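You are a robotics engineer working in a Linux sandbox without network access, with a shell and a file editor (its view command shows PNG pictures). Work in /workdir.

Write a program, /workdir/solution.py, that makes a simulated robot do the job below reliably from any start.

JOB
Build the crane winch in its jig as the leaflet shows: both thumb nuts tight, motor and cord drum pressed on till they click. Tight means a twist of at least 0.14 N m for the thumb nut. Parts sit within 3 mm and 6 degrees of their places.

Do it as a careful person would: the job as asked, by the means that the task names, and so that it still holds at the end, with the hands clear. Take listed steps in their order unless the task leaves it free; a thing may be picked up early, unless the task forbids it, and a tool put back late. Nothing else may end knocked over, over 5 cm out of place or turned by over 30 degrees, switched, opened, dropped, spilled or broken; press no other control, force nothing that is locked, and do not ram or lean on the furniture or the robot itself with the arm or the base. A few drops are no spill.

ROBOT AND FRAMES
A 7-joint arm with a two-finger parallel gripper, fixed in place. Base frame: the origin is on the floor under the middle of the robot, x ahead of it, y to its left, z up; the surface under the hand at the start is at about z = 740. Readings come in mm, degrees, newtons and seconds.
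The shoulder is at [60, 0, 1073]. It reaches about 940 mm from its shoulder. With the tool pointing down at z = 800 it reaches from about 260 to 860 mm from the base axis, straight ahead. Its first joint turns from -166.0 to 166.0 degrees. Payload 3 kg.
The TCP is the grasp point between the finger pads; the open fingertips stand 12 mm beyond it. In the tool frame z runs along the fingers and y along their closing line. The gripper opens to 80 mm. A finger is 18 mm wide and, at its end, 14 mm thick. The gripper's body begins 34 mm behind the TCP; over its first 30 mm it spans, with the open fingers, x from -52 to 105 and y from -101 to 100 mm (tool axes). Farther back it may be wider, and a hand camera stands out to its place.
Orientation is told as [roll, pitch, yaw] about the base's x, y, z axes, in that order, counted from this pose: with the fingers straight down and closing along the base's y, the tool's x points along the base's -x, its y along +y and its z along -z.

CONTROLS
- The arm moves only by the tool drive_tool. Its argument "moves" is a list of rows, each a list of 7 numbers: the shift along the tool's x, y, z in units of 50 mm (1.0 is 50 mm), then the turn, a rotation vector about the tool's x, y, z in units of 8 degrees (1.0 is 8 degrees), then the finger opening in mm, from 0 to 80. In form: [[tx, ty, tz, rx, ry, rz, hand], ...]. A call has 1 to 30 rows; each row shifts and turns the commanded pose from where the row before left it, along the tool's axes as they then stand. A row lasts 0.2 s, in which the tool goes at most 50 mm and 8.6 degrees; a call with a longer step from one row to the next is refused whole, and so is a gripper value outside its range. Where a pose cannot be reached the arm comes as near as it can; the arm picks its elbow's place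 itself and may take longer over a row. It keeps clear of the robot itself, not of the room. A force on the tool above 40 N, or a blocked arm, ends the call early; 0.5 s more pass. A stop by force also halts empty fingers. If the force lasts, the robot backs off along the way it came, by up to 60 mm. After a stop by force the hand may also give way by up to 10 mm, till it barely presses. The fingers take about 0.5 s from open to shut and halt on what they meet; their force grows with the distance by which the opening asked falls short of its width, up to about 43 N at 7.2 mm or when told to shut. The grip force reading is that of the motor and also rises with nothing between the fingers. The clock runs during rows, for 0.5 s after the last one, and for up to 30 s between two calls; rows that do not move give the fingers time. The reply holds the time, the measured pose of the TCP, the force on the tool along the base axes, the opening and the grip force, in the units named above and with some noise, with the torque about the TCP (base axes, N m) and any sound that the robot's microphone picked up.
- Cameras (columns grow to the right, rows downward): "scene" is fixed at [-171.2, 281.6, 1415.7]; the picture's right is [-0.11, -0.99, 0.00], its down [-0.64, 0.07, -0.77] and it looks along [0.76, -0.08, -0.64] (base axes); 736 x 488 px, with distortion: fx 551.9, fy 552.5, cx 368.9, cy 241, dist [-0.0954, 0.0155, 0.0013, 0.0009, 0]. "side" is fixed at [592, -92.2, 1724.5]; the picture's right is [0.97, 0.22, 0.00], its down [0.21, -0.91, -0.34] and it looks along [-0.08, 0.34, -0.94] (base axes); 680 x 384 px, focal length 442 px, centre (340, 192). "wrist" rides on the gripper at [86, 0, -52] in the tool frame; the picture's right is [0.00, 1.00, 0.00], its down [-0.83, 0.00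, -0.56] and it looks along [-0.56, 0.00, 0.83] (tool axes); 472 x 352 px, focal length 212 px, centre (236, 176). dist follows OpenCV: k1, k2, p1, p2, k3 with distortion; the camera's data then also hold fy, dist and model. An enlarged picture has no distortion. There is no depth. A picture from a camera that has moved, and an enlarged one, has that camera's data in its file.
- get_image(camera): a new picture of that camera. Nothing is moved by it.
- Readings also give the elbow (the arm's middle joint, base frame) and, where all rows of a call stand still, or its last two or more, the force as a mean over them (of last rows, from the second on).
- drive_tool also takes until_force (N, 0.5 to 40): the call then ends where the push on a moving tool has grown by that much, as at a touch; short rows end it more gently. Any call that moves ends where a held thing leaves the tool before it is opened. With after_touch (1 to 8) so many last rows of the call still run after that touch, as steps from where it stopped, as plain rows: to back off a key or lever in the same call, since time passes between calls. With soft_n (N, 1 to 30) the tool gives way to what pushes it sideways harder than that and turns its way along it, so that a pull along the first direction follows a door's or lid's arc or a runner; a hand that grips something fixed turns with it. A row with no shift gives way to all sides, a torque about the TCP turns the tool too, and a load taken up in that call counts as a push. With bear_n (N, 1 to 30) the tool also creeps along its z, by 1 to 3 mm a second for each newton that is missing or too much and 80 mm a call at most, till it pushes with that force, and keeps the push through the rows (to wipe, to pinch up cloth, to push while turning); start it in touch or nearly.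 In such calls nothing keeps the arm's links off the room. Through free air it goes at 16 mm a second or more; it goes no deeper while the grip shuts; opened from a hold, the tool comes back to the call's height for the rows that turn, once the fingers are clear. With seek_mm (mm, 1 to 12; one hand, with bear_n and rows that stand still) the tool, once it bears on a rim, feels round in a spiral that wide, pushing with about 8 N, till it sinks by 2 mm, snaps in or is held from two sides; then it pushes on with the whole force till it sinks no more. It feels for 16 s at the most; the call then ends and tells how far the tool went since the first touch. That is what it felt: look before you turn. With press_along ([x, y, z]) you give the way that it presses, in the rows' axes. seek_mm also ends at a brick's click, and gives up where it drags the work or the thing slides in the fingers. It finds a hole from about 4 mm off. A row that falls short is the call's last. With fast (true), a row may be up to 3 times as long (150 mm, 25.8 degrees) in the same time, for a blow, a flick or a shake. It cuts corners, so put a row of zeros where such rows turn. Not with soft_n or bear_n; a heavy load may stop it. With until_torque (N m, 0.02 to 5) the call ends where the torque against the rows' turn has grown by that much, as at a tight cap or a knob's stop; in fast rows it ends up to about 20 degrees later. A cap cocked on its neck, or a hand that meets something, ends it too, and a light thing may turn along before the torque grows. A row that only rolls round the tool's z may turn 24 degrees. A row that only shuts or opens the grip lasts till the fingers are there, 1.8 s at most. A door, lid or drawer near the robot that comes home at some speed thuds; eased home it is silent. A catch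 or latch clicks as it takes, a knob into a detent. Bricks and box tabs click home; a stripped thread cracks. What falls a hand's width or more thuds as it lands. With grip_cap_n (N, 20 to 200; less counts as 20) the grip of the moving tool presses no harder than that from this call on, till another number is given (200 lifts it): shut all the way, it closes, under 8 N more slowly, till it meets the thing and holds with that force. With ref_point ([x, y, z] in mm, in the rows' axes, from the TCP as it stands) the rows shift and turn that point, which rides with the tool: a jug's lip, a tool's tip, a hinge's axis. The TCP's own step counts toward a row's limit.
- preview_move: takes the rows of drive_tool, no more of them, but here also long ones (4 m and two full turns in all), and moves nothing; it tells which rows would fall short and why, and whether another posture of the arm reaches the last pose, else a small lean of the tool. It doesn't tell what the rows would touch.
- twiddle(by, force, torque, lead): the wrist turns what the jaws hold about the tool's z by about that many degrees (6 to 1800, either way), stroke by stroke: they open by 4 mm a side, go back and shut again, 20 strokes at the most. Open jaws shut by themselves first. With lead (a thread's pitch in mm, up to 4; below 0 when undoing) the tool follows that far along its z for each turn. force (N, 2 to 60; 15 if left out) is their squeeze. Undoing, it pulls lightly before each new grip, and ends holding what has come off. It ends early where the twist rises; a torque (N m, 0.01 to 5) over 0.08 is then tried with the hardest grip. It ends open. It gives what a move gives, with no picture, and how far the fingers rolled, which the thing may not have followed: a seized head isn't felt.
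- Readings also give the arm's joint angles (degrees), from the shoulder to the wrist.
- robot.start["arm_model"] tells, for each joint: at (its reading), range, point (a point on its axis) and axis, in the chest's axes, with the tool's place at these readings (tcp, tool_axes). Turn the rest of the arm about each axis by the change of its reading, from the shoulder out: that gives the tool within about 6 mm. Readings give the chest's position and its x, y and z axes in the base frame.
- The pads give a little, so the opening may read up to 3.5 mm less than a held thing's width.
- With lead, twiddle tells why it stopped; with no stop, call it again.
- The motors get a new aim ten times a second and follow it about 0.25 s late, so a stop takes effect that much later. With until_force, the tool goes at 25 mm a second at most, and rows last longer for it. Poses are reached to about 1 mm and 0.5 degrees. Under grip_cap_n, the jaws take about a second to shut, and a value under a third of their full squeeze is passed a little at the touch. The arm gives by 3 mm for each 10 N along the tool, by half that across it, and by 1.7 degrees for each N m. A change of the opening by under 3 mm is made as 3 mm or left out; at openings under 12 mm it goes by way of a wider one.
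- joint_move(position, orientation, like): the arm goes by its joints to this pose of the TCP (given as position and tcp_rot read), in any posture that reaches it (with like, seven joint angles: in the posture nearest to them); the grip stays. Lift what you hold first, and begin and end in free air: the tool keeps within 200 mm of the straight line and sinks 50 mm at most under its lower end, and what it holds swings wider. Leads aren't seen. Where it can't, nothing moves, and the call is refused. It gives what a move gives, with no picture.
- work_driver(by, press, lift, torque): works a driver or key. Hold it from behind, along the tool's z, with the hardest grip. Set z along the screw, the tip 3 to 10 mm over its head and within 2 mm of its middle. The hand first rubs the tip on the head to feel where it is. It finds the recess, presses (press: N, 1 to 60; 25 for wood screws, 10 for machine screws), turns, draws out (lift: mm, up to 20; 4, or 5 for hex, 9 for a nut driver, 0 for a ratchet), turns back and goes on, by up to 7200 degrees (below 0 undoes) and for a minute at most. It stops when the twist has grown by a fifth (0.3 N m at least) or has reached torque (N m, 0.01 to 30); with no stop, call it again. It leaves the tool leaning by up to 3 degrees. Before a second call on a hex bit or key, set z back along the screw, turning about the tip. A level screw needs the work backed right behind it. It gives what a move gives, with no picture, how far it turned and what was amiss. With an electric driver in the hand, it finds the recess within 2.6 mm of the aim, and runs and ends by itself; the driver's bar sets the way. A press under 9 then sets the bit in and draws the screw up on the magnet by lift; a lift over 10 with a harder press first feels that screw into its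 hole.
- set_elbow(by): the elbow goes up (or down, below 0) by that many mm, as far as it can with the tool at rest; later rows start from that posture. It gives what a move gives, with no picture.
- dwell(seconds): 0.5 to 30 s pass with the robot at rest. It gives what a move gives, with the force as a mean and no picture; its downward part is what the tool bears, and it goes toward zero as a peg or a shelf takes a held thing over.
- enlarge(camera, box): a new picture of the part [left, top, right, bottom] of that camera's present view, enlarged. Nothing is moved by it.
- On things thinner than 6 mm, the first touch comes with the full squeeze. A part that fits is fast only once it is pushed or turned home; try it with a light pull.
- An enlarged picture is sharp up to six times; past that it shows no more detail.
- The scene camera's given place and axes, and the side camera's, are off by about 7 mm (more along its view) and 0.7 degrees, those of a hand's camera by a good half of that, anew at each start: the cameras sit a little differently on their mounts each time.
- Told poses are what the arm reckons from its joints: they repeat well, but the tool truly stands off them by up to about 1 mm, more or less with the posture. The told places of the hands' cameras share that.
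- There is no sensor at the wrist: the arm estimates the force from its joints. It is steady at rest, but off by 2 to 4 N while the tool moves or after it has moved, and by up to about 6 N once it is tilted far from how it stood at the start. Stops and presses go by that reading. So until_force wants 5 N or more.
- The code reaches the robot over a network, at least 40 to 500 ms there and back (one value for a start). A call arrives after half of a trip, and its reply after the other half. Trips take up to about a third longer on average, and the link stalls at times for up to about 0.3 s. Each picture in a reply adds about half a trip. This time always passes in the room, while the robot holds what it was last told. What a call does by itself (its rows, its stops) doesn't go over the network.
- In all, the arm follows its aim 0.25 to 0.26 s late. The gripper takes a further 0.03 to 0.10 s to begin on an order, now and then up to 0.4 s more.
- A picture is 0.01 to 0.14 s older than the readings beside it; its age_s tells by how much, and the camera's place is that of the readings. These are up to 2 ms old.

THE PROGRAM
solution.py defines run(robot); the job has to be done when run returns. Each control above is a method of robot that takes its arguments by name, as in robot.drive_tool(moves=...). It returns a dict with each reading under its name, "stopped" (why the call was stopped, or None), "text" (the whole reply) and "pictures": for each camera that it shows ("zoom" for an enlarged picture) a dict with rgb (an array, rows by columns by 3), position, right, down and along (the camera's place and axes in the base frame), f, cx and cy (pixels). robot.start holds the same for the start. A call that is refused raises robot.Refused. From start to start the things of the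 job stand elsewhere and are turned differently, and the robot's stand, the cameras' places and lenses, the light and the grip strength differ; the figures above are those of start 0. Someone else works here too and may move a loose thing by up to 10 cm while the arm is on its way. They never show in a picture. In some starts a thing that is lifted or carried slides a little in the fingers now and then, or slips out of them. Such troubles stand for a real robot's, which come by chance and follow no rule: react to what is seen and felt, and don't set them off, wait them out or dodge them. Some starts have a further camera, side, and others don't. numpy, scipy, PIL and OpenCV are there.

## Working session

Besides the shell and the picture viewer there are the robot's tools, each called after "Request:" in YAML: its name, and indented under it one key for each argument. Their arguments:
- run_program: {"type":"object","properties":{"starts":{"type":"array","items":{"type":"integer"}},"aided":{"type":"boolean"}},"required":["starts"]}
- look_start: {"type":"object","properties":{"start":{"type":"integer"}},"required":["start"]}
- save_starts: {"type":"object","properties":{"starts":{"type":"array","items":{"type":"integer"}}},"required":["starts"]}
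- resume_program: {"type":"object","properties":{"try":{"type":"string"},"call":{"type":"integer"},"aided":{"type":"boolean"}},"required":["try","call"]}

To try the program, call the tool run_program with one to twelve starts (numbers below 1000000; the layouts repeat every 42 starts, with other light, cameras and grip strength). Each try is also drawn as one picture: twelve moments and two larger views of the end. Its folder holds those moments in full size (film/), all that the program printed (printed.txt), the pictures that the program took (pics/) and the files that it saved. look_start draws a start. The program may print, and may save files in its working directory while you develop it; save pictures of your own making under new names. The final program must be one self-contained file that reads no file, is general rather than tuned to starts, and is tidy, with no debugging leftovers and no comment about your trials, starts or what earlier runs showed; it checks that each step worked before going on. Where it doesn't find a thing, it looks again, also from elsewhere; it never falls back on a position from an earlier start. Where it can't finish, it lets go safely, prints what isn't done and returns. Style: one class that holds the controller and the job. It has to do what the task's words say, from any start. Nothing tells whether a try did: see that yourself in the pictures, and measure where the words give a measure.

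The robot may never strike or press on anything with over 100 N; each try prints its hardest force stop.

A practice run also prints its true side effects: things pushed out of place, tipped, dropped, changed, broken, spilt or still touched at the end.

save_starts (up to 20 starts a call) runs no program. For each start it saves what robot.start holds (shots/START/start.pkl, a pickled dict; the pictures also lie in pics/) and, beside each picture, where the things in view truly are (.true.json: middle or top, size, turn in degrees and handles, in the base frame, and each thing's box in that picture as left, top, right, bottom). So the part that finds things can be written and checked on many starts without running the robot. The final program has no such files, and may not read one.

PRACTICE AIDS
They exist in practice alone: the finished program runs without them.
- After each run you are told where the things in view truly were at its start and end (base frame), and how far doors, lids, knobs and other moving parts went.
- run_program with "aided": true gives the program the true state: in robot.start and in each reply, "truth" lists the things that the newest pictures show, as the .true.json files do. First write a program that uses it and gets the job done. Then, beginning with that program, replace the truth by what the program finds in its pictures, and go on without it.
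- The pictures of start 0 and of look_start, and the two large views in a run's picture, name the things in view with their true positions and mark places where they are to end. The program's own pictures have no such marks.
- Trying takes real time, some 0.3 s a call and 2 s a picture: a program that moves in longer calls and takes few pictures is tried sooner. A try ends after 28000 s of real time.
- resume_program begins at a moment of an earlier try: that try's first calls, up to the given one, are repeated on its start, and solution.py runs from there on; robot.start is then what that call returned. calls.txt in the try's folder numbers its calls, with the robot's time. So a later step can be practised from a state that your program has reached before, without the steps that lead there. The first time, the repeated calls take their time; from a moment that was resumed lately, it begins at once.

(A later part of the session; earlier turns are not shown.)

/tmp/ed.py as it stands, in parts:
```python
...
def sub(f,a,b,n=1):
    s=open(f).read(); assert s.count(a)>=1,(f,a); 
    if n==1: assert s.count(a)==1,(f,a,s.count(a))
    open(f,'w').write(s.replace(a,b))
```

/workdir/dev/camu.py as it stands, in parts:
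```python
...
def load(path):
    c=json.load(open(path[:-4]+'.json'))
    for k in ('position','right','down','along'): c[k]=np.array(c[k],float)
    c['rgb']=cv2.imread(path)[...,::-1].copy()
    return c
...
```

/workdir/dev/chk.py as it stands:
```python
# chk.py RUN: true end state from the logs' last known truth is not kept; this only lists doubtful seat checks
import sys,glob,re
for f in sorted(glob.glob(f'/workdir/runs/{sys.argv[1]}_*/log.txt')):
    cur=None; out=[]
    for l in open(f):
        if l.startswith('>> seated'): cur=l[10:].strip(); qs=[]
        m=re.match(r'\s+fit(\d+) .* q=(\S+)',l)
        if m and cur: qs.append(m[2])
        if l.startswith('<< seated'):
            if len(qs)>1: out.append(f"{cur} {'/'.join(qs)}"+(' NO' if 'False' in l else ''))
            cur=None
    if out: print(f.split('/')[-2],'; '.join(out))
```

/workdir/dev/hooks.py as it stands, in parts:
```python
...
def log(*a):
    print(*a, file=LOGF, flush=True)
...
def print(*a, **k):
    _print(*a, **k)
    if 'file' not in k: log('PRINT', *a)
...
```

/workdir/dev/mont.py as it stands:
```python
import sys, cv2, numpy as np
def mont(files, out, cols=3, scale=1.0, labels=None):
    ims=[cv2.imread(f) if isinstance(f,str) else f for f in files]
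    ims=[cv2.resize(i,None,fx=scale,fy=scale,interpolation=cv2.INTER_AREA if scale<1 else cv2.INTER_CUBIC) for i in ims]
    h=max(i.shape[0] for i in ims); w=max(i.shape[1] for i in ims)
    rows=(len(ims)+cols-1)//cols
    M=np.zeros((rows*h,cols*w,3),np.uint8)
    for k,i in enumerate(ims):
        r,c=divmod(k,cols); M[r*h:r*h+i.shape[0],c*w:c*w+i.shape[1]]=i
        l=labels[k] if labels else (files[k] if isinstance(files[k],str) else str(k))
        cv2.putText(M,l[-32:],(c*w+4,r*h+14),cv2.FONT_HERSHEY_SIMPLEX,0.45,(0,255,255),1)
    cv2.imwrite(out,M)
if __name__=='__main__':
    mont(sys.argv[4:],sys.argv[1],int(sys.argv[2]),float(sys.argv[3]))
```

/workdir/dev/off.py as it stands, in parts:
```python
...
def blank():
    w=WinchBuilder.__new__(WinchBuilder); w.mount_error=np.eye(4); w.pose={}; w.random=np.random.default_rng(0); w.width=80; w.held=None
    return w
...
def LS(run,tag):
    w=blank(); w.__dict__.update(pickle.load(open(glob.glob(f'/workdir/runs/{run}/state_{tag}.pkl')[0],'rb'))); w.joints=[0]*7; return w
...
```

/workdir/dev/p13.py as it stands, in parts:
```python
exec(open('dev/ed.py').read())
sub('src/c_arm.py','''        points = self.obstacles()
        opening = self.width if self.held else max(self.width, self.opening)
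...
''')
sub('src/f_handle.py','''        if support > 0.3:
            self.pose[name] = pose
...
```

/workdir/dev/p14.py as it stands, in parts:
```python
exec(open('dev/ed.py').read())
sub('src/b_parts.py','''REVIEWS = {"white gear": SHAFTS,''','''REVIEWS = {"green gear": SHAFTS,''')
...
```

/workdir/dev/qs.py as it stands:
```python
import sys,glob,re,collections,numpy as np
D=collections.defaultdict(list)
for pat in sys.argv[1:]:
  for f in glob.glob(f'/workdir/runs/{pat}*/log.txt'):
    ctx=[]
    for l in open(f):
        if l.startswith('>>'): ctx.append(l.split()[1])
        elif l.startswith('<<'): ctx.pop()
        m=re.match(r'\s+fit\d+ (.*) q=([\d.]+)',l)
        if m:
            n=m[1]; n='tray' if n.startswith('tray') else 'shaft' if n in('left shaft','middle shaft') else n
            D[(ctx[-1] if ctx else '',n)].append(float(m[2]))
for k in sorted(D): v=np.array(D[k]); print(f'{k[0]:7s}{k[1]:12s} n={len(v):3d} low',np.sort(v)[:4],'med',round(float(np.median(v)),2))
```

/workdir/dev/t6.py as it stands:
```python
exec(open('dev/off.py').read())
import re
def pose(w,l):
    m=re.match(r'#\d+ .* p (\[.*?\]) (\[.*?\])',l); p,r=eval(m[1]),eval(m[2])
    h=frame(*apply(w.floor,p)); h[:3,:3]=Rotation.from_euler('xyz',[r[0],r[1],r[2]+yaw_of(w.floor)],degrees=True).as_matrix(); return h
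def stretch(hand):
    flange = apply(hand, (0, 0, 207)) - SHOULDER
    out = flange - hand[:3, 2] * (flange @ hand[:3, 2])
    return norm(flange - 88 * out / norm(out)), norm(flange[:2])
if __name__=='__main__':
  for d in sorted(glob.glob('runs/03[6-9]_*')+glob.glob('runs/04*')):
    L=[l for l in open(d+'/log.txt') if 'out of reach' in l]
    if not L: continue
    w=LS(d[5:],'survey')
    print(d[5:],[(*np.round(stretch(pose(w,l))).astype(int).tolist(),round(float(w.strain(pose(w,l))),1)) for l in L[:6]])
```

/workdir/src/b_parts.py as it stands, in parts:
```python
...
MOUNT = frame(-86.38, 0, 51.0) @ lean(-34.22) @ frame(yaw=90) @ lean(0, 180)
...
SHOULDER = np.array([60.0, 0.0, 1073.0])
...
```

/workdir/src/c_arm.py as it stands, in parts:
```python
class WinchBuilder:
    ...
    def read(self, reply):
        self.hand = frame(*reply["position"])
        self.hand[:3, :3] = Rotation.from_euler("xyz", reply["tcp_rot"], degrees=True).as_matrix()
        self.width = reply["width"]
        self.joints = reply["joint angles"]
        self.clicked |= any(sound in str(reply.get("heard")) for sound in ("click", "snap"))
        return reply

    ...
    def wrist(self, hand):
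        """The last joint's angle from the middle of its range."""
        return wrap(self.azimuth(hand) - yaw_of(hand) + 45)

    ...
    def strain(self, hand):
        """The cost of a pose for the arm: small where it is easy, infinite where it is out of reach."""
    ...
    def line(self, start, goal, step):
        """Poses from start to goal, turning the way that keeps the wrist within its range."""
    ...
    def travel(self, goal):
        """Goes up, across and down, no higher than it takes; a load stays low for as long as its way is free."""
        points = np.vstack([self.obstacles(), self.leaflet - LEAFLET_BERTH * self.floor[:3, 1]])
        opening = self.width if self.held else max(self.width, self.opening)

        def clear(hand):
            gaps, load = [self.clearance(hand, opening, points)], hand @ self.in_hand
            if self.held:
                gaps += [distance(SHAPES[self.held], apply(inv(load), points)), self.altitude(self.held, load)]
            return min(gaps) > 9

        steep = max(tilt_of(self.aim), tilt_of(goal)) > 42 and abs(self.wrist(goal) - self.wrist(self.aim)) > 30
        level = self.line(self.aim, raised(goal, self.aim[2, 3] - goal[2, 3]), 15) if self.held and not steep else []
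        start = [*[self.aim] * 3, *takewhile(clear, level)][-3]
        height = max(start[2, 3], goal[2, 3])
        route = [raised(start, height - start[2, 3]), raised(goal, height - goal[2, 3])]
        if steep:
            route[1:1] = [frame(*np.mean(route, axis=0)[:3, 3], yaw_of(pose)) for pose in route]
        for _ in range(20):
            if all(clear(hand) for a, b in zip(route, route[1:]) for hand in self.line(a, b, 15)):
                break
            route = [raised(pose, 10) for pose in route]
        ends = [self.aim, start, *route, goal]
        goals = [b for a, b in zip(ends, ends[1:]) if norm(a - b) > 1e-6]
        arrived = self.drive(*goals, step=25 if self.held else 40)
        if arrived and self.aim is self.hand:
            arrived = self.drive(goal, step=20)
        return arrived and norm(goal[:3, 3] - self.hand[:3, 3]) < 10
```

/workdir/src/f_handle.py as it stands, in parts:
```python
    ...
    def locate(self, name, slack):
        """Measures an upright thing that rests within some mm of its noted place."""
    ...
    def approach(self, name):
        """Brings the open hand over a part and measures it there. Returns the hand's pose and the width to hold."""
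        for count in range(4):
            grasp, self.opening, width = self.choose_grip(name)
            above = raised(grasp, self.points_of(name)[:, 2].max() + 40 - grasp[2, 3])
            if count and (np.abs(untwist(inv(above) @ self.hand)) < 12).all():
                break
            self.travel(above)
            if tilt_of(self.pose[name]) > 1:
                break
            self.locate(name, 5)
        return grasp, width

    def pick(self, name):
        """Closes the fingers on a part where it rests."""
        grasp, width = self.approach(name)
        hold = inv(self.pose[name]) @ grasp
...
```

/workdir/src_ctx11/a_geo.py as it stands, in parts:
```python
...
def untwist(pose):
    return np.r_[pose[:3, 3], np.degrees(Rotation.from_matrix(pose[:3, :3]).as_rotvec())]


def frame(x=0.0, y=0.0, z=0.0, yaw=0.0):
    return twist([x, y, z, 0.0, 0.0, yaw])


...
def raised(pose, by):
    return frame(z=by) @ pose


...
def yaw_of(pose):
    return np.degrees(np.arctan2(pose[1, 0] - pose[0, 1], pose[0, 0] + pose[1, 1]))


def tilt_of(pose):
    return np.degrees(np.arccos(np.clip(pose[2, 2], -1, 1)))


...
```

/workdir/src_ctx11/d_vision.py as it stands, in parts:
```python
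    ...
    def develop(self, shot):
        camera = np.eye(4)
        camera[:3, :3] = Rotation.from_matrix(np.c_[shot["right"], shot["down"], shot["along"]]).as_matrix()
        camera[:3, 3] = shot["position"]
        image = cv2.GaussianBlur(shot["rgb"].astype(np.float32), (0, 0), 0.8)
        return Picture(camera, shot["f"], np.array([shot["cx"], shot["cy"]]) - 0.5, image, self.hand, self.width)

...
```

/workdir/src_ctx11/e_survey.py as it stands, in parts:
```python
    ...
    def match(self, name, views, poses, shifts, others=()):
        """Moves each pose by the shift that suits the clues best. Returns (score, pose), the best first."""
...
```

```bash
cd /workdir; cat > dev/p15.py <<'EOF'
exec(open('dev/ed.py').read())
sub('src/c_arm.py','''        steep = max(tilt_of(self.aim), tilt_of(goal)) > 42 and abs(self.wrist(goal) - self.wrist(self.aim)) > 30
        level = self.line(self.aim, raised(goal, self.aim[2, 3] - goal[2, 3]), 15) if self.held and not steep else []
        start = [*[self.aim] * 3, *takewhile(clear, level)][-3]
''','''        level = self.line(self.aim, raised(goal, self.aim[2, 3] - goal[2, 3]), 15)
        steep = max(tilt_of(self.aim), tilt_of(goal)) > 42 and abs(self.wrist(goal) - self.wrist(self.aim)) > 30
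        awkward = steep or (len(level) > 3 and max(map(self.strain, level)) == np.inf)
        start = [*[self.aim] * 3, *takewhile(clear, level if self.held and not awkward else [])][-3]
''')
sub('src/c_arm.py','''        if steep:
            route[1:1] = [frame(*np.mean(route, axis=0)[:3, 3], yaw_of(pose)) for pose in route]
''','''        # Where the arm cannot turn the hand on the way, it turns it upright and within easy reach.
        if awkward:
            halfway = np.mean(route, axis=0)[:3, 3] - SHOULDER
            halfway[:2] *= np.clip(norm(halfway[:2]), 400, 650) / norm(halfway[:2])
            route[1:1] = [frame(*(SHOULDER + halfway), yaw_of(pose)) for pose in route]
''')
EOF
python dev/p15.py; cat > dev/t7.py <<'EOF'
exec(open('dev/t6.py').read().split("if __name__")[0])
# replay the moves between logged poses: how often is the detour taken, and is it in reach?
import collections
n=0;out=[]
for d in sorted(glob.glob('runs/04[23]_*'))+['runs/039_start102','runs/039_start91','runs/036_start5']:
    w=LS(d[5:],'survey'); L=[l for l in open(d+'/log.txt') if re.match(r'#\d+ .* drive',l)]
    L=[l for l in L if 'out of reach' not in l]
    for a,b in zip(L,L[1:]):
        A,B=pose(w,a),pose(w,b)
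        level=w.line(A,raised(B,A[2,3]-B[2,3]),15)
        if len(level)<=3: continue
        n+=1
        steep=max(tilt_of(A),tilt_of(B))>42 and abs(w.wrist(A)-w.wrist(B))>30
        if max(map(w.strain,level))==np.inf and not steep:
            got=[]
            w.aim=w.hand=A; w.held=None; w.width=w.opening=30
            def drive(*goals,**k):
                P=[w.aim]
                for g in goals: P+=w.line(P[-1],g,15)
                got.extend(P); w.aim=goals[-1].copy(); w.hand=goals[-1]; return True
            w.drive=drive; w.travel(B)
            out.append(f"{d[5:]} {b.split()[0]} direct {max(stretch(h)[0] for h in level):.0f} detour {max(stretch(h)[0] for h in got):.0f} ends {stretch(A)[0]:.0f} {stretch(B)[0]:.0f} inf {sum(w.strain(h)==np.inf for h in got)}")
print(n,len(out)); print('\n'.join(out[:60]))
EOF
python dev/t7.py
```

```text
1614 28
042_start183 #298 direct 733 detour 694 ends 587 694 inf 0
042_start186 #148 direct 716 detour 708 ends 708 670 inf 0
042_start186 #574 direct 722 detour 678 ends 587 678 inf 0
043_start176 #281 direct 715 detour 693 ends 519 693 inf 0
043_start179 #321 direct 712 detour 679 ends 614 679 inf 0
043_start186 #301 direct 725 detour 677 ends 588 677 inf 0
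039_start102 #337 direct 717 detour 680 ends 677 680 inf 0
039_start102 #346 direct 724 detour 687 ends 687 681 inf 0
039_start102 #364 direct 710 detour 689 ends 673 689 inf 0
039_start102 #370 direct 744 detour 689 ends 689 642 inf 0
039_start102 #376 direct 711 detour 690 ends 673 690 inf 0
039_start102 #396 direct 720 detour 672 ends 671 665 inf 0
039_start102 #404 direct 725 detour 665 ends 665 664 inf 0
039_start102 #410 direct 721 detour 673 ends 673 665 inf 0
039_start102 #415 direct 716 detour 665 ends 665 641 inf 0
039_start102 #422 direct 711 detour 690 ends 674 690 inf 0
039_start102 #432 direct 711 detour 690 ends 673 690 inf 0
039_start102 #442 direct 721 detour 673 ends 672 666 inf 0
039_start102 #447 direct 713 detour 666 ends 666 643 inf 0
039_start102 #455 direct 722 detour 674 ends 674 667 inf 0
039_start102 #468 direct 721 detour 672 ends 672 666 inf 0
039_start102 #473 direct 719 detour 666 ends 666 644 inf 0
039_start102 #481 direct 722 detour 675 ends 675 665 inf 0
039_start102 #495 direct 722 detour 674 ends 674 668 inf 0
039_start102 #503 direct 727 detour 672 ends 668 672 inf 0
039_start102 #508 direct 722 detour 674 ends 674 669 inf 0
039_start91 #126 direct 719 detour 719 ends 693 719 inf 1
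039_start91 #130 direct 723 detour 719 ends 719 664 inf 1
```

```bash
cd /workdir; cat > dev/p16.py <<'EOF'
exec(open('dev/ed.py').read())
sub('src/f_handle.py','''            self.locate(name, 5)
        return grasp, width
''','''            self.locate(name, 5)
        if norm(above[:2, 3] - self.hand[:2, 3]) > 25:
            self.tried.append(grasp)
            raise RuntimeError(f"the hand does not get over the {name}")
        return grasp, width
''')
EOF
python dev/p16.py; dev/mk.sh dev/whole.py
```

```text
(no output)
```

Request:
run_program:
  starts: [181,183,228,211,212,213,214,215,223,225,227,229]
  aided: true

```text
start 181: the program ran to its end; ended at 945 s after 404 calls; force stops 0; side effects: none; picture: runs/044_start181/film.png
truly, at the start (base frame, mm): winch case middle [508.0, 353.0, 763.0], turned 96.0 degrees; long shaft middle [776.0, 20.0, 775.0], turned 147.0 degrees; short shaft middle [852.0, -29.0, 763.0], turned 147.0 degrees; red gear middle [812.0, -63.0, 756.0], turned 147.0 degrees; green gear middle [866.0, -98.0, 756.0], turned 147.0 degrees; white gear middle [757.0, -27.0, 756.0], turned 147.0 degrees; bridge plate middle [314.0, 295.0, 746.0], turned -94.0 degrees; spacer middle [715.0, 56.0, 744.0], turned 140.0 degrees; thumb nut middle [569.0, -60.0, 747.0], turned 79.0 degrees; thumb nut middle [534.0, 50.0, 747.0], turned -86.0 degrees; winch motor middle [894.0, -60.0, 766.0], turned -33.0 degrees; cord drum middle [812.0, 149.0, 752.0], turned 151.0 degrees
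truly, at the end (base frame, mm): winch case middle [631.0, 170.0, 773.0], turned -45.0 degrees; short shaft middle [637.0, 164.0, 770.0], turned 144.0 degrees; short shaft middle [620.0, 181.0, 771.0], turned -178.0 degrees; red gear middle [656.0, 146.0, 772.0], turned -165.0 degrees; green gear middle [637.0, 164.0, 772.0], turned 105.0 degrees; white gear middle [620.0, 181.0, 772.0], turned 149.0 degrees; bridge plate middle [635.0, 167.0, 789.0], turned -45.0 degrees; thumb nut middle [682.0, 120.0, 793.0], turned 9.0 degrees; thumb nut middle [587.0, 214.0, 793.0], turned -95.0 degrees; winch motor middle [606.0, 196.0, 796.0], turned -45.0 degrees; cord drum middle [656.0, 146.0, 807.0], turned -178.0 degrees; gear stand middle [824.0, -47.0, 749.0], turned -33.0 degrees; leaflet middle [831.0, 369.0, 873.0], turned -44.0 degrees
Trying again: the bridge slipped out of the fingers.
The winch is built.

start 183: the program ran to its end; ended at 705 s after 371 calls; force stops 0; side effects: none; picture: runs/044_start183/film.png
truly, at the start (base frame, mm): winch case middle [511.0, 361.0, 763.0], turned 135.0 degrees; long shaft middle [826.0, 75.0, 775.0], turned 125.0 degrees; short shaft middle [851.0, 39.0, 763.0], turned 125.0 degrees; short shaft middle [877.0, 2.0, 763.0], turned 125.0 degrees; red gear middle [827.0, -15.0, 756.0], turned 125.0 degrees; green gear middle [865.0, -68.0, 756.0], turned 125.0 degrees; white gear middle [790.0, 39.0, 756.0], turned 125.0 degrees; bridge plate middle [476.0, 179.0, 746.0], turned 124.0 degrees; spacer middle [769.0, 259.0, 744.0], turned 91.0 degrees; thumb nut middle [559.0, 84.0, 747.0], turned 6.0 degrees; thumb nut middle [606.0, -34.0, 747.0], turned -110.0 degrees; winch motor middle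 [905.0, -44.0, 766.0], turned -55.0 degrees; cord drum middle [713.0, -111.0, 752.0], turned -7.0 degrees
truly, at the end (base frame, mm): winch case middle [666.0, 206.0, 773.0], turned -45.0 degrees; short shaft middle [673.0, 200.0, 770.0], turned -147.0 degrees; short shaft middle [656.0, 217.0, 770.0], turned 147.0 degrees; red gear middle [691.0, 182.0, 772.0], turned -180.0 degrees; green gear middle [673.0, 200.0, 772.0], turned 103.0 degrees; white gear middle [656.0, 217.0, 772.0], turned 147.0 degrees; bridge plate middle [670.0, 203.0, 789.0], turned -45.0 degrees; thumb nut middle [717.0, 156.0, 793.0], turned -92.0 degrees; thumb nut middle [623.0, 250.0, 793.0], turned -123.0 degrees; winch motor middle [641.0, 232.0, 796.0], turned -44.0 degrees; cord drum middle [691.0, 182.0, 807.0], turned -22.0 degrees; leaflet middle [761.0, 472.0, 873.0], turned -48.0 degrees; gear stand middle [844.0, -2.0, 749.0], turned -55.0 degrees
The winch is built.

start 228: the program ran to its end; ended at 847 s after 409 calls; force stops 0; side effects: none; picture: runs/044_start228/film.png
truly, at the start (base frame, mm): winch case middle [482.0, 508.0, 763.0], turned -57.0 degrees; long shaft middle [800.0, 100.0, 775.0], turned 134.0 degrees; red gear middle [817.0, 12.0, 756.0], turned 134.0 degrees; green gear middle [862.0, -35.0, 756.0], turned 134.0 degrees; white gear middle [772.0, 58.0, 756.0], turned 134.0 degrees; bridge plate middle [366.0, 353.0, 746.0], turned 160.0 degrees; spacer middle [577.0, 314.0, 744.0], turned 5.0 degrees; thumb nut middle [770.0, 205.0, 747.0], turned -89.0 degrees; thumb nut middle [475.0, 94.0, 747.0], turned -71.0 degrees; winch motor middle [898.0, -4.0, 766.0], turned -46.0 degrees; cord drum middle [612.0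, -1.0, 752.0], turned 91.0 degrees; gear stand middle [831.0, 26.0, 749.0], turned -46.0 degrees
truly, at the end (base frame, mm): winch case middle [667.0, 206.0, 773.0], turned -45.0 degrees; short shaft middle [656.0, 217.0, 771.0], turned 168.0 degrees; red gear middle [692.0, 182.0, 772.0], turned 121.0 degrees; green gear middle [674.0, 200.0, 772.0], turned 152.0 degrees; white gear middle [657.0, 217.0, 772.0], turned 151.0 degrees; bridge plate middle [671.0, 203.0, 789.0], turned -45.0 degrees; thumb nut middle [718.0, 156.0, 793.0], turned -162.0 degrees; thumb nut middle [623.0, 250.0, 793.0], turned -104.0 degrees; winch motor middle [642.0, 232.0, 796.0], turned -44.0 degrees; cord drum middle [692.0, 182.0, 807.0], turned 105.0 degrees; gear stand middle [831.0, 26.0, 749.0], turned -46.0 degrees; leaflet middle [846.0, 374.0, 873.0], turned -42.0 degrees
Trying again: the green gear slipped out of the fingers.
The winch is built.

start 211: the program ran to its end; ended at 879 s after 448 calls; force stops 0; side effects: none; picture: runs/044_start211/film.png
truly, at the start (base frame, mm): winch case middle [623.0, 72.0, 763.0], turned 4.0 degrees; long shaft middle [516.0, -389.0, 775.0], turned 82.0 degrees; red gear middle [456.0, -456.0, 756.0], turned 82.0 degrees; green gear middle [446.0, -520.0, 756.0], turned 82.0 degrees; white gear middle [465.0, -392.0, 756.0], turned 82.0 degrees; bridge plate middle [445.0, 153.0, 746.0], turned -105.0 degrees; spacer middle [290.0, 12.0, 744.0], turned 18.0 degrees; thumb nut middle [519.0, -46.0, 747.0], turned -49.0 degrees; thumb nut middle [310.0, -136.0, 747.0], turned -34.0 degrees; winch motor middle [492.0, -530.0, 766.0], turned -98.0 degrees; cord drum middle [330.0, -399.0, 752.0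], turned -61.0 degrees; gear stand middle [475.0, -459.0, 749.0], turned -98.0 degrees
truly, at the end (base frame, mm): winch case middle [517.0, -175.0, 773.0], turned -90.0 degrees; short shaft middle [518.0, -160.0, 770.0], turned -170.0 degrees; red gear middle [518.0, -210.0, 772.0], turned 75.0 degrees; green gear middle [518.0, -184.0, 772.0], turned 135.0 degrees; white gear middle [518.0, -160.0, 772.0], turned 105.0 degrees; bridge plate middle [517.0, -180.0, 789.0], turned -90.0 degrees; thumb nut middle [517.0, -113.0, 793.0], turned -103.0 degrees; thumb nut middle [517.0, -247.0, 793.0], turned -125.0 degrees; winch motor middle [517.0, -140.0, 796.0], turned -90.0 degrees; cord drum middle [517.0, -210.0, 807.0], turned 0.0 degrees; leaflet middle [719.0, -289.0, 873.0], turned -93.0 degrees; gear stand middle [476.0, -459.0, 749.0], turned -99.0 degrees
Trying again: the bridge slipped out of the fingers.
Trying again: the drum slipped out of the fingers.
The winch is built.

start 212: the program ran to its end; ended at 918 s after 466 calls; force stops 0; side effects: none; picture: runs/044_start212/film.png
truly, at the start (base frame, mm): winch case middle [522.0, 489.0, 763.0], turned -148.0 degrees; long shaft middle [818.0, 184.0, 775.0], turned 122.0 degrees; red gear middle [815.0, 94.0, 756.0], turned 122.0 degrees; green gear middle [850.0, 39.0, 756.0], turned 122.0 degrees; white gear middle [781.0, 149.0, 756.0], turned 122.0 degrees; bridge plate middle [332.0, 398.0, 746.0], turned -89.0 degrees; spacer middle [613.0, 397.0, 744.0], turned -62.0 degrees; thumb nut middle [687.0, 353.0, 747.0], turned -75.0 degrees; thumb nut middle [735.0, 305.0, 747.0], turned 123.0 degrees; winch motor middle [891.0, 61.0, 766.0], turned -58.0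 degrees; cord drum middle [562.0, 18.0, 752.0], turned 18.0 degrees
truly, at the end (base frame, mm): winch case middle [596.0, 277.0, 773.0], turned -45.0 degrees; short shaft middle [602.0, 271.0, 770.0], turned 128.0 degrees; short shaft middle [585.0, 288.0, 770.0], turned 147.0 degrees; red gear middle [621.0, 252.0, 772.0], turned 90.0 degrees; green gear middle [602.0, 271.0, 772.0], turned 75.0 degrees; white gear middle [585.0, 288.0, 772.0], turned -90.0 degrees; bridge plate middle [600.0, 273.0, 789.0], turned -45.0 degrees; spacer middle [621.0, 252.0, 790.0], turned -46.0 degrees; thumb nut middle [647.0, 226.0, 793.0], turned 26.0 degrees; thumb nut middle [552.0, 321.0, 793.0], turned 146.0 degrees; winch motor middle [571.0, 302.0, 796.0], turned -45.0 degrees; cord drum middle [621.0, 252.0, 807.0], turned 3.0 degrees; gear stand middle [832.0, 103.0, 749.0], turned -58.0 degrees; leaflet middle [856.0, 422.0, 873.0], turned -43.0 degrees
Trying again: the case slipped out of the fingers.
Trying again: the right nut slipped out of the fingers.
Trying again: the right nut has to be gripped anew.
The winch is built.

start 213: the program ran to its end; ended at 709 s after 376 calls; force stops 0; side effects: none; picture: runs/044_start213/film.png
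truly, at the start (base frame, mm): winch case middle [15.0, 569.0, 763.0], turned -143.0 degrees; long shaft middle [457.0, 492.0, 775.0], turned -152.0 degrees; short shaft middle [497.0, 513.0, 763.0], turned -152.0 degrees; short shaft middle [537.0, 534.0, 763.0], turned -152.0 degrees; red gear middle [547.0, 483.0, 756.0], turned -152.0 degrees; green gear middle [604.0, 514.0, 756.0], turned -152.0 degrees; white gear middle [489.0, 453.0, 756.0], turned -152.0 degrees; bridge plate middle [334.0, 384.0, 746.0], turned -155.0 degrees; spacer middle [123.0, 350.0, 744.0], turned 141.0 degrees; thumb nut middle [133.0, 613.0, 747.0], turned 167.0 degrees; thumb nut middle [139.0, 572.0, 747.0], turned -114.0 degrees; winch motor middle [585.0, 556.0, 766.0], turned 28.0 degrees; cord drum middle [491.0, 306.0, 752.0], turned 165.0 degrees; centre column middle [-250.0, 517.0, 801.0], turned 0.0 degrees; leaflet middle [326.0, 793.0, 873.0], turned -2.0 degrees
truly, at the end (base frame, mm): winch case middle [275.0, 517.0, 773.0], turned 0.0 degrees; short shaft middle [260.0, 517.0, 770.0], turned 147.0 degrees; red gear middle [310.0, 517.0, 772.0], turned -133.0 degrees; green gear middle [284.0, 517.0, 772.0], turned -135.0 degrees; white gear middle [260.0, 517.0, 772.0], turned -135.0 degrees; bridge plate middle [281.0, 518.0, 789.0], turned 0.0 degrees; spacer middle [310.0, 518.0, 790.0], turned 126.0 degrees; thumb nut middle [347.0, 517.0, 793.0], turned 66.0 degrees; thumb nut middle [213.0, 517.0, 793.0], turned -71.0 degrees; winch motor middle [240.0, 518.0, 796.0], turned 1.0 degrees; cord drum middle [311.0, 518.0, 807.0], turned -166.0 degrees; gear stand middle [537.0, 499.0, 749.0], turned 28.0 degrees; leaflet middle [326.0, 793.0, 873.0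], turned -2.0 degrees
The winch is built.

start 214: the program ran to its end; ended at 760 s after 375 calls; force stops 0; side effects: none; picture: runs/044_start214/film.png
truly, at the start (base frame, mm): winch case middle [658.0, 283.0, 763.0], turned 139.0 degrees; long shaft middle [739.0, 54.0, 775.0], turned 113.0 degrees; red gear middle [722.0, -35.0, 756.0], turned 113.0 degrees; green gear middle [747.0, -94.0, 756.0], turned 113.0 degrees; white gear middle [697.0, 25.0, 756.0], turned 113.0 degrees; bridge plate middle [424.0, 437.0, 746.0], turned -148.0 degrees; spacer middle [817.0, 115.0, 744.0], turned -101.0 degrees; thumb nut middle [452.0, 130.0, 747.0], turned -60.0 degrees; thumb nut middle [458.0, 310.0, 747.0], turned 60.0 degrees; winch motor middle [792.0, -79.0, 766.0], turned -67.0 degrees; cord drum middle [547.0, -3.0, 752.0], turned 100.0 degrees
truly, at the end (base frame, mm): winch case middle [595.0, 207.0, 773.0], turned -45.0 degrees; short shaft middle [601.0, 200.0, 770.0], turned 147.0 degrees; red gear middle [620.0, 182.0, 772.0], turned 106.0 degrees; green gear middle [602.0, 201.0, 772.0], turned -180.0 degrees; white gear middle [585.0, 217.0, 772.0], turned 150.0 degrees; bridge plate middle [599.0, 203.0, 789.0], turned -45.0 degrees; spacer middle [620.0, 182.0, 790.0], turned -131.0 degrees; thumb nut middle [551.0, 250.0, 793.0], turned -88.0 degrees; thumb nut middle [646.0, 156.0, 793.0], turned 21.0 degrees; winch motor middle [570.0, 232.0, 796.0], turned -44.0 degrees; cord drum middle [620.0, 182.0, 807.0], turned 116.0 degrees; leaflet middle [803.0, 393.0, 873.0], turned -50.0 degrees; gear stand middle [740.0, -27.0, 749.0], turned -67.0 degrees
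The winch is built.

start 215: the program ran to its end; ended at 797 s after 377 calls; force stops 0; side effects: none; picture: runs/044_start215/film.png
truly, at the start (base frame, mm): winch case middle [434.0, 438.0, 763.0], turned 113.0 degrees; long shaft middle [721.0, 144.0, 775.0], turned 115.0 degrees; short shaft middle [741.0, 103.0, 763.0], turned 115.0 degrees; short shaft middle [760.0, 62.0, 763.0], turned 115.0 degrees; red gear middle [708.0, 55.0, 756.0], turned 115.0 degrees; green gear middle [736.0, -4.0, 756.0], turned 115.0 degrees; white gear middle [680.0, 113.0, 756.0], turned 115.0 degrees; bridge plate middle [354.0, 254.0, 746.0], turned -165.0 degrees; spacer middle [473.0, 171.0, 744.0], turned 44.0 degrees; thumb nut middle [453.0, 55.0, 747.0], turned -98.0 degrees; thumb nut middle [684.0, 319.0, 747.0], turned -137.0 degrees; winch motor middle [780.0, 13.0, 766.0], turned -65.0 degrees; cord drum middle [428.0, 132.0, 752.0], turned -159.0 degrees; leaflet middle [707.0, 484.0, 873.0], turned -42.0 degrees
truly, at the end (base frame, mm): winch case middle [560.0, 242.0, 773.0], turned -45.0 degrees; short shaft middle [550.0, 253.0, 770.0], turned -168.0 degrees; red gear middle [585.0, 218.0, 772.0], turned 107.0 degrees; green gear middle [566.0, 236.0, 772.0], turned 180.0 degrees; white gear middle [549.0, 253.0, 772.0], turned 151.0 degrees; bridge plate middle [563.0, 239.0, 789.0], turned -45.0 degrees; spacer middle [585.0, 218.0, 790.0], turned 90.0 degrees; thumb nut middle [516.0, 286.0, 793.0], turned -102.0 degrees; thumb nut middle [611.0, 191.0, 793.0], turned -144.0 degrees; winch motor middle [535.0, 268.0, 796.0], turned -45.0 degrees; cord drum middle [585.0, 218.0, 807.0], turned -159.0 degrees; gear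 stand middle [725.0, 63.0, 749.0], turned -65.0 degrees; leaflet middle [707.0, 484.0, 873.0], turned -42.0 degrees
The winch is built.

start 223: the program ran to its end; ended at 795 s after 389 calls; force stops 0; side effects: none; picture: runs/044_start223/film.png
truly, at the start (base frame, mm): winch case middle [508.0, 353.0, 763.0], turned 96.0 degrees; long shaft middle [776.0, 20.0, 775.0], turned 147.0 degrees; red gear middle [812.0, -63.0, 756.0], turned 147.0 degrees; green gear middle [866.0, -98.0, 756.0], turned 147.0 degrees; white gear middle [757.0, -27.0, 756.0], turned 147.0 degrees; bridge plate middle [314.0, 295.0, 746.0], turned -94.0 degrees; spacer middle [715.0, 56.0, 744.0], turned 140.0 degrees; thumb nut middle [569.0, -60.0, 747.0], turned 79.0 degrees; thumb nut middle [534.0, 50.0, 747.0], turned -86.0 degrees; winch motor middle [894.0, -60.0, 766.0], turned -33.0 degrees; cord drum middle [812.0, 149.0, 752.0], turned 151.0 degrees
truly, at the end (base frame, mm): winch case middle [631.0, 171.0, 773.0], turned -45.0 degrees; short shaft middle [637.0, 164.0, 770.0], turned 147.0 degrees; short shaft middle [620.0, 181.0, 770.0], turned 173.0 degrees; red gear middle [655.0, 146.0, 772.0], turned -152.0 degrees; green gear middle [637.0, 164.0, 772.0], turned 104.0 degrees; white gear middle [620.0, 181.0, 772.0], turned 165.0 degrees; bridge plate middle [634.0, 167.0, 789.0], turned -45.0 degrees; thumb nut middle [682.0, 120.0, 793.0], turned -1.0 degrees; thumb nut middle [587.0, 214.0, 793.0], turned -105.0 degrees; winch motor middle [606.0, 196.0, 796.0], turned -45.0 degrees; cord drum middle [656.0, 146.0, 807.0], turned 151.0 degrees; gear stand middle [823.0, -44.0, 749.0], turned -33.0 degrees; leaflet middle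 [831.0, 369.0, 873.0], turned -44.0 degrees
The winch is built.

start 225: the program ran to its end; ended at 832 s after 404 calls; force stops 0; side effects: none; picture: runs/044_start225/film.png
truly, at the start (base frame, mm): winch case middle [511.0, 361.0, 763.0], turned 135.0 degrees; long shaft middle [826.0, 75.0, 775.0], turned 125.0 degrees; short shaft middle [851.0, 39.0, 763.0], turned 125.0 degrees; short shaft middle [877.0, 2.0, 763.0], turned 125.0 degrees; red gear middle [827.0, -15.0, 756.0], turned 125.0 degrees; green gear middle [865.0, -68.0, 756.0], turned 125.0 degrees; white gear middle [790.0, 39.0, 756.0], turned 125.0 degrees; bridge plate middle [476.0, 179.0, 746.0], turned 124.0 degrees; spacer middle [769.0, 259.0, 744.0], turned 91.0 degrees; thumb nut middle [559.0, 84.0, 747.0], turned 6.0 degrees; thumb nut middle [606.0, -34.0, 747.0], turned -110.0 degrees; winch motor middle [905.0, -44.0, 766.0], turned -55.0 degrees; cord drum middle [713.0, -111.0, 752.0], turned -7.0 degrees; centre column middle [295.0, 578.0, 801.0], turned -45.0 degrees; collar middle [231.0, 521.0, 744.0], turned 135.0 degrees; top knob middle [175.0, 479.0, 755.0], turned -45.0 degrees
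truly, at the end (base frame, mm): winch case middle [666.0, 207.0, 773.0], turned -45.0 degrees; short shaft middle [672.0, 201.0, 770.0], turned 153.0 degrees; short shaft middle [655.0, 218.0, 770.0], turned 149.0 degrees; red gear middle [691.0, 182.0, 772.0], turned 135.0 degrees; green gear middle [672.0, 201.0, 772.0], turned 119.0 degrees; white gear middle [655.0, 217.0, 772.0], turned 149.0 degrees; bridge plate middle [669.0, 204.0, 789.0], turned -45.0 degrees; spacer middle [691.0, 182.0, 790.0], turned -58.0 degrees; thumb nut middle [717.0, 156.0, 793.0], turned -79.0 degrees; thumb nut middle [622.0, 250.0, 793.0], turned -112.0 degrees; winch motor middle [641.0, 233.0, 796.0], turned -45.0 degrees; cord drum middle [691.0, 183.0, 807.0], turned -22.0 degrees; leaflet middle [761.0, 472.0, 873.0], turned -48.0 degrees; gear stand middle [844.0, -2.0, 749.0], turned -55.0 degrees
Trying again: the case slipped out of the fingers.
The winch is built.

start 227: the program ran to its end; ended at 685 s after 380 calls; force stops 0; side effects: none; picture: runs/044_start227/film.png
truly, at the start (base frame, mm): winch case middle [411.0, 543.0, 763.0], turned -33.0 degrees; long shaft middle [637.0, 135.0, 775.0], turned 143.0 degrees; red gear middle [666.0, 50.0, 756.0], turned 143.0 degrees; green gear middle [718.0, 10.0, 756.0], turned 143.0 degrees; white gear middle [614.0, 90.0, 756.0], turned 143.0 degrees; bridge plate middle [366.0, 282.0, 746.0], turned 147.0 degrees; spacer middle [673.0, 220.0, 744.0], turned 176.0 degrees; thumb nut middle [454.0, 297.0, 747.0], turned -4.0 degrees; thumb nut middle [694.0, 271.0, 747.0], turned 32.0 degrees; winch motor middle [749.0, 46.0, 766.0], turned -37.0 degrees; cord drum middle [849.0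, 160.0, 752.0], turned 163.0 degrees; leaflet middle [659.0, 544.0, 873.0], turned -43.0 degrees
truly, at the end (base frame, mm): winch case middle [560.0, 313.0, 773.0], turned -45.0 degrees; short shaft middle [566.0, 306.0, 770.0], turned 168.0 degrees; short shaft middle [549.0, 323.0, 770.0], turned 78.0 degrees; red gear middle [585.0, 288.0, 772.0], turned 165.0 degrees; green gear middle [566.0, 306.0, 772.0], turned -180.0 degrees; white gear middle [549.0, 323.0, 772.0], turned -180.0 degrees; bridge plate middle [563.0, 309.0, 789.0], turned -45.0 degrees; thumb nut middle [516.0, 356.0, 793.0], turned 42.0 degrees; thumb nut middle [611.0, 262.0, 793.0], turned -5.0 degrees; winch motor middle [535.0, 338.0, 796.0], turned -46.0 degrees; cord drum middle [585.0, 288.0, 807.0], turned 178.0 degrees; leaflet middle [659.0, 544.0, 873.0], turned -43.0 degrees; gear stand middle [678.0, 66.0, 749.0], turned -37.0 degrees
Trying again: the middle shaft slipped out of the fingers.
The winch is built.

start 229: the program ran to its end; ended at 797 s after 374 calls; force stops 0; side effects: none; picture: runs/044_start229/film.png
truly, at the start (base frame, mm): winch case middle [101.0, 567.0, 763.0], turned 161.0 degrees; long shaft middle [511.0, 518.0, 775.0], turned 156.0 degrees; short shaft middle [552.0, 500.0, 763.0], turned 156.0 degrees; short shaft middle [594.0, 481.0, 763.0], turned 156.0 degrees; red gear middle [560.0, 442.0, 756.0], turned 156.0 degrees; green gear middle [619.0, 416.0, 756.0], turned 156.0 degrees; white gear middle [500.0, 468.0, 756.0], turned 156.0 degrees; bridge plate middle [66.0, 383.0, 746.0], turned -80.0 degrees; spacer middle [497.0, 306.0, 744.0], turned -31.0 degrees; thumb nut middle [268.0, 399.0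, 747.0], turned 13.0 degrees; thumb nut middle [267.0, 324.0, 747.0], turned 62.0 degrees; winch motor middle [641.0, 457.0, 766.0], turned -24.0 degrees; cord drum middle [396.0, 616.0, 752.0], turned -90.0 degrees; gear stand middle [568.0, 460.0, 749.0], turned -24.0 degrees
truly, at the end (base frame, mm): winch case middle [325.0, 517.0, 773.0], turned 0.0 degrees; short shaft middle [334.0, 517.0, 770.0], turned -123.0 degrees; short shaft middle [310.0, 517.0, 770.0], turned -104.0 degrees; red gear middle [360.0, 517.0, 772.0], turned 135.0 degrees; green gear middle [334.0, 517.0, 772.0], turned -135.0 degrees; white gear middle [310.0, 517.0, 772.0], turned -165.0 degrees; bridge plate middle [330.0, 517.0, 789.0], turned 0.0 degrees; thumb nut middle [263.0, 517.0, 793.0], turned 66.0 degrees; thumb nut middle [397.0, 517.0, 793.0], turned 48.0 degrees; winch motor middle [289.0, 517.0, 796.0], turned 1.0 degrees; cord drum middle [360.0, 517.0, 807.0], turned -76.0 degrees; gear stand middle [570.0, 460.0, 749.0], turned -23.0 degrees; leaflet middle [344.0, 777.0, 873.0], turned -3.0 degrees
Trying again: the left nut is not where it was.
The winch is built.
```

```bash
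cd /workdir; dev/sum.sh 044 600; python dev/chk.py 044; python dev/qs.py 044 | grep seated
```

```text
== 044_start181: 404 944.2 s en | The winch is built.
    grip24.7; STOP#181:row 8: LEFT; the bridge slipped out of the fingers.#181; comb bridge#183; FOUND bridge at [-202.6, -86.8, 6.3] tilt 0.0 yaw -31
== 044_start183: 371 704.5 s en | The winch is built.
    grip43.5
== 044_start211: 448 879.2 s en | The winch is built.
    grip44.1; STOP#184:row 6: LEFT; the bridge slipped out of the fingers.#184; comb bridge#186; FOUND bridge at [-249.6, -54.3, 6.7] tilt 0.0 yaw -11; insert motor  gap 1.2 x3; STOP#401:row 9: LEFT; the drum slipped out of the fingers.#401; comb drum#403; FOUND drum at [106.4, -95.7, 11.6] tilt 0.0 yaw 65
== 044_start212: 466 917.8 s en | The winch is built.
    grip24.2; STOP#27:row 5: LEFT; the case slipped out of the fingers.#27; put_down#27; comb case#30; FOUND case at [-208.0, 97.5, 22.4] tilt 0.0 yaw -105; STOP#278:row 7: LEFT; the right nut slipped out of the fingers.#278; comb right nut#280; FOUND right nut at [-18.3, 163.6, 10.0] tilt 90.0 yaw 42; the right nut has to be gripped anew.#320; put_down#320; comb right nut#327; FOUND right nut at [-176.1, -61.1, 8.7] tilt 54.4 yaw 24
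== 044_start213: 376 709.3 s en | The winch is built.
    grip36.5
== 044_start214: 375 759.5 s en | The winch is built.
    search case#19; grip33.7; insert motor  gap 1.7 x3
== 044_start215: 377 796.9 s en | The winch is built.
    grip34.2; search right nut#237; insert spacer  gap 2.5 x3
== 044_start223: 389 794.7 s en | The winch is built.
    grip34.6
== 044_start225: 404 831.8 s en | The winch is built.
    grip24.8; STOP#28:row 23: LEFT; the case slipped out of the fingers.#28; comb case#30; FOUND case at [-33.0, -4.3, 37.5] tilt 3.3 yaw 22; search spacer#348
== 044_start227: 380 685.0 s en | The winch is built.
    grip43.0; STOP#67:row 7: LEFT; the middle shaft slipped out of the fingers.#67; comb middle shaft#69; FOUND middle shaft at [219.4, -64.1, 23.5] tilt 0.0 yaw -25
== 044_start228: 409 846.5 s en | The winch is built.
    search case#19; grip31.3; STOP#148:row 5: LEFT; the green gear slipped out of the fingers.#148; comb green gear#150; FOUND green gear at [247.4, -26.2, 16.5] tilt 34.6 yaw -22
== 044_start229: 374 796.5 s en | The winch is built.
    grip28.4; the left nut is not where it was.#193; search left nut#195
044_start181 middle shaft 0.55/0.59
044_start183 left shaft 0.57/0.48/0.53
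044_start213 left shaft 0.56/0.58
044_start228 left shaft 0.49/0.53; middle shaft 0.52/0.61
seated bridge       n= 24 low [0.52 0.63 0.64 0.66] med 0.75
seated case         n= 24 low [0.6  0.64 0.71 0.73] med 0.8
seated drum         n= 24 low [0.54 0.54 0.55 0.57] med 0.64
seated green gear   n= 12 low [0.72 0.74 0.75 0.77] med 0.81
seated left nut     n= 48 low [0.66 0.68 0.69 0.71] med 0.87
seated long shaft   n= 24 low [0.66 0.68 0.69 0.7 ] med 0.78
seated motor        n= 24 low [0.5  0.51 0.6  0.61] med 0.69
seated red gear     n= 12 low [0.7  0.73 0.73 0.75] med 0.79
seated shaft        n= 54 low [0.48 0.49 0.52 0.53] med 0.74
seated spacer       n= 12 low [0.55 0.6  0.61 0.61] med 0.67
seated white gear   n= 12 low [0.86 0.87 0.88 0.88] med 0.9
```

View /workdir/runs/044_start212/film.png

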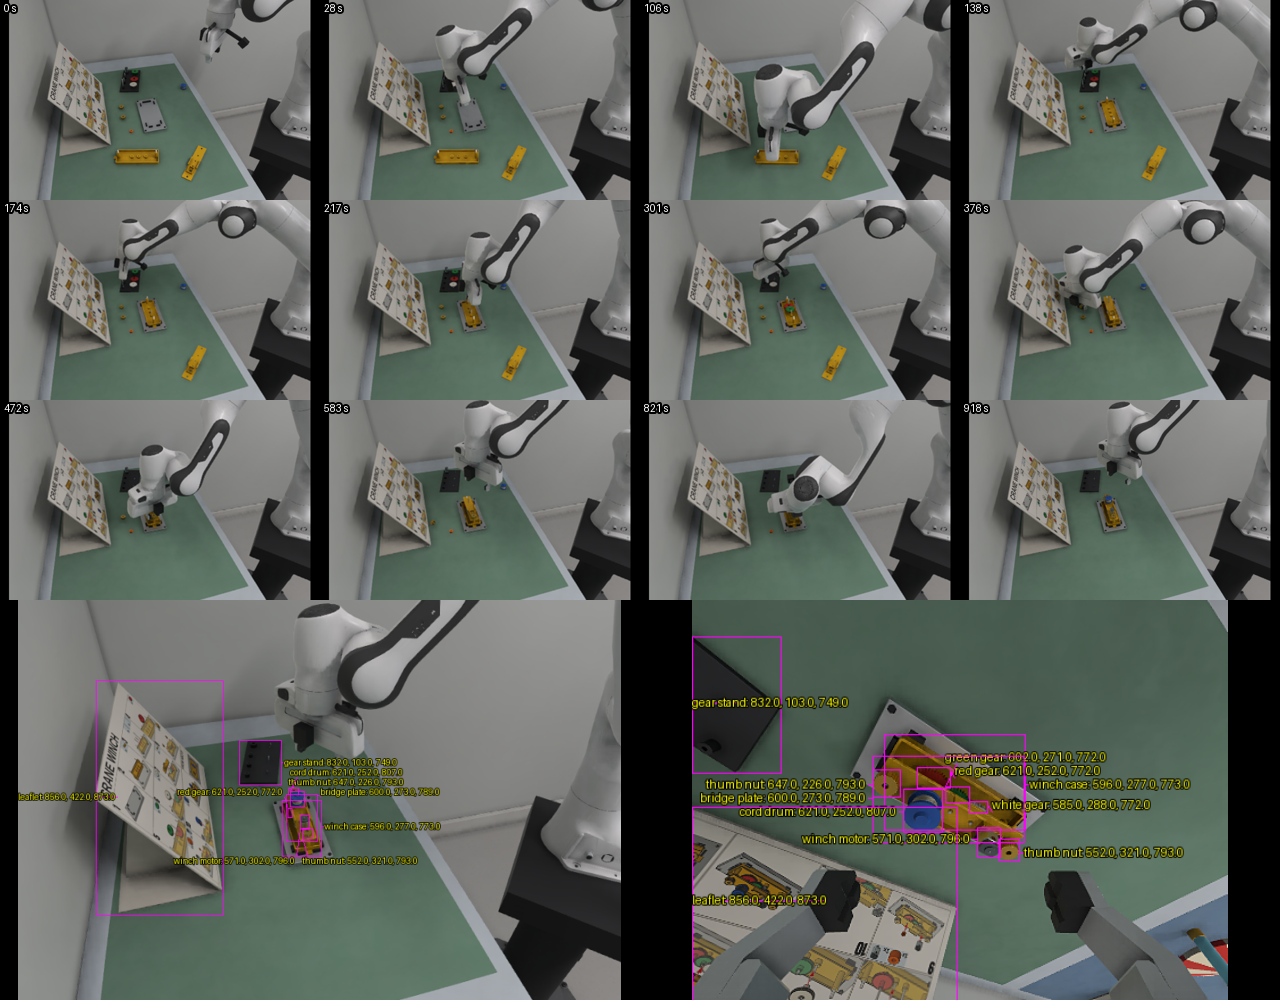

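```bash
cd /workdir; python - <<'EOF'
exec(open('dev/off.py').read())
for s in range(20):
    r=pickle.load(open(f'shots/{s}/start.pkl','rb')); w=blank(); w.clicked=False; w.read(r)
    p=r['pictures']['wrist']; c=w.develop(p).camera; am=r['arm_model']
    j=am['joints'] if isinstance(am,dict) and 'joints' in am else am
    print(s,r['chest position'],r['position'],p['rgb'].shape[:2],round(p['f'],1),np.round(untwist(inv(MOUNT)@inv(w.hand)@c),1),r['pictures']['scene']['rgb'].shape[:2],round(r['pictures']['scene']['f']),list(r['pictures']))
print(am)
EOF
```

```text
0 [0.0, 0.0, 1072.9] [440.1, 96.6, 1015.8] (352, 472) 211.7 [ 0.  -0.2 -0.1 -0.   0.   0. ] (488, 736) 552 ['scene', 'wrist', 'side']
1 [-0.0, -0.3, 1072.9] [389.8, -288.3, 1032.7] (352, 472) 211.7 [-0.4  0.2  0.2  0.  -0.   0. ] (488, 736) 603 ['scene', 'wrist', 'side']
2 [-0.2, 0.1, 1073.1] [415.8, 110.4, 1018.8] (352, 472) 211.7 [ 0.1 -0.1 -0.   0.  -0.1 -0. ] (488, 736) 464 ['scene', 'wrist', 'side']
3 [0.1, -0.1, 1073.1] [82.5, 391.9, 1040.5] (352, 472) 211.7 [-0.1 -0.1 -0.2 -0.  -0.2 -0. ] (488, 736) 489 ['scene', 'wrist', 'side']
4 [0.1, -0.1, 1073.0] [389.0, 66.1, 1052.7] (352, 472) 211.7 [-0.1  0.3 -0.2 -0.   0.  -0.1] (488, 736) 603 ['scene', 'wrist', 'side']
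5 [-0.1, -0.2, 1073.1] [395.8, 355.2, 980.7] (352, 472) 211.7 [-0.3  0.3 -0.1 -0.1 -0.  -0. ] (488, 736) 586 ['scene', 'wrist', 'side']
6 [-0.1, 0.1, 1072.9] [457.6, -161.4, 1085.3] (352, 472) 211.7 [-0.1  0.4 -0.1 -0.  -0.   0. ] (488, 736) 536 ['scene', 'wrist', 'side']
7 [-0.1, -0.1, 1072.9] [-38.7, 376.1, 1015.1] (352, 472) 211.7 [ 0.6 -0.2  0.1  0.  -0.  -0. ] (488, 736) 603 ['scene', 'wrist', 'side']
8 [0.0, 0.1, 1072.8] [442.5, 138.1, 998.1] (352, 472) 211.7 [-0.5  0.2 -0.  -0.  -0.  -0. ] (488, 736) 589 ['scene', 'wrist', 'side']
9 [0.1, -0.2, 1073.0] [403.2, -96.1, 1081.5] (352, 472) 211.7 [ 0.3 -0.1  0.1 -0.   0.  -0. ] (488, 736) 472 ['scene', 'wrist', 'side']
10 [-0.1, -0.0, 1073.1] [426.3, 115.7, 995.0] (352, 472) 211.7 [ 0.1  0.2 -0.1  0.  -0.1  0.1] (488, 736) 487 ['scene', 'wrist', 'side']
11 [0.0, -0.3, 1072.9] [396.2, 291.2, 1057.5] (352, 472) 211.7 [ 0.  -0.5  0.1 -0.1 -0.1  0. ] (488, 736) 496 ['scene', 'wrist', 'side']
12 [0.1, 0.0, 1073.1] [380.1, 410.7, 1039.2] (352, 472) 211.7 [0.2 0.5 0.2 0.  0.  0. ] (488, 736) 482 ['scene', 'wrist', 'side']
13 [0.1, -0.1, 1072.9] [502.5, -33.8, 1003.4] (352, 472) 211.7 [ 0.1 -0.3 -0.2  0.   0.  -0. ] (488, 736) 476 ['scene', 'wrist', 'side']
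14 [-0.0, -0.1, 1072.9] [356.7, 328.7, 1079.4] (352, 472) 211.7 [ 0.2 -0.  -0.2  0.   0.  -0.1] (488, 736) 507 ['scene', 'wrist', 'side']
15 [-0.1, -0.0, 1073.0] [435.3, 213.7, 1012.7] (352, 472) 211.7 [-0.  -0.1  0.1  0.1  0.   0. ] (488, 736) 530 ['scene', 'wrist', 'side']
16 [0.0, 0.0, 1072.9] [321.0, 459.0, 1086.5] (352, 472) 211.7 [-0.3  0.4  0.3 -0.   0.1 -0.1] (488, 736) 524 ['scene', 'wrist', 'side']
17 [0.0, -0.1, 1073.0] [540.5, 3.9, 1043.8] (352, 472) 211.7 [-0.3 -0.1  0.4  0.   0.   0.1] (488, 736) 603 ['scene', 'wrist', 'side']
18 [0.1, -0.0, 1072.9] [512.4, -13.5, 1001.4] (352, 472) 211.7 [ 0.  -0.4  0.1  0.  -0.1  0. ] (488, 736) 522 ['scene', 'wrist', 'side']
19 [0.1, 0.1, 1072.9] [384.1, 319.3, 1003.8] (352, 472) 211.7 [ 0.3 -0.1 -0.4 -0.  -0.   0.1] (488, 736) 472 ['scene', 'wrist', 'side']
{'at': [44.33, -10.77, 0.3, 141.5, 0.05, 49.25, 44.59], 'range': [[-164.0, 164.0], [-99.0, 99.0], [-164.0, 164.0], [6.0, 174.0], [-164.0, 164.0], [-33.0, 179.0], [-209.0, 119.0]], 'point': [[60.0, 0.0, 0.0], [60.0, 0.0, 0.0], [17.8, -41.3, 310.4], [75.4, 15.7, 325.9], [321.0, 257.8, 137.8], [321.0, 257.8, 137.8], [383.7, 319.6, 30.9]], 'axis': [[0.0, 0.0, 1.0], [-0.6988, 0.7153, 0.0], [-0.1337, -0.1306, 0.9824], [-0.7025, 0.7117, -0.001], [0.5398, 0.5319, -0.6524], [-0.702, 0.7121, -0.0003], [0.0005, 0.0002, -1.0]], 'slides': [False, False, False, False, False, False, False], 'tcp': [383.8, 319.6, -69.1], 'tool_axes': [[-1.0, 0.0001, -0.0005], [0.0001, 1.0, 0.0002], [0.0005, 0.0002, -1.0]]}
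```

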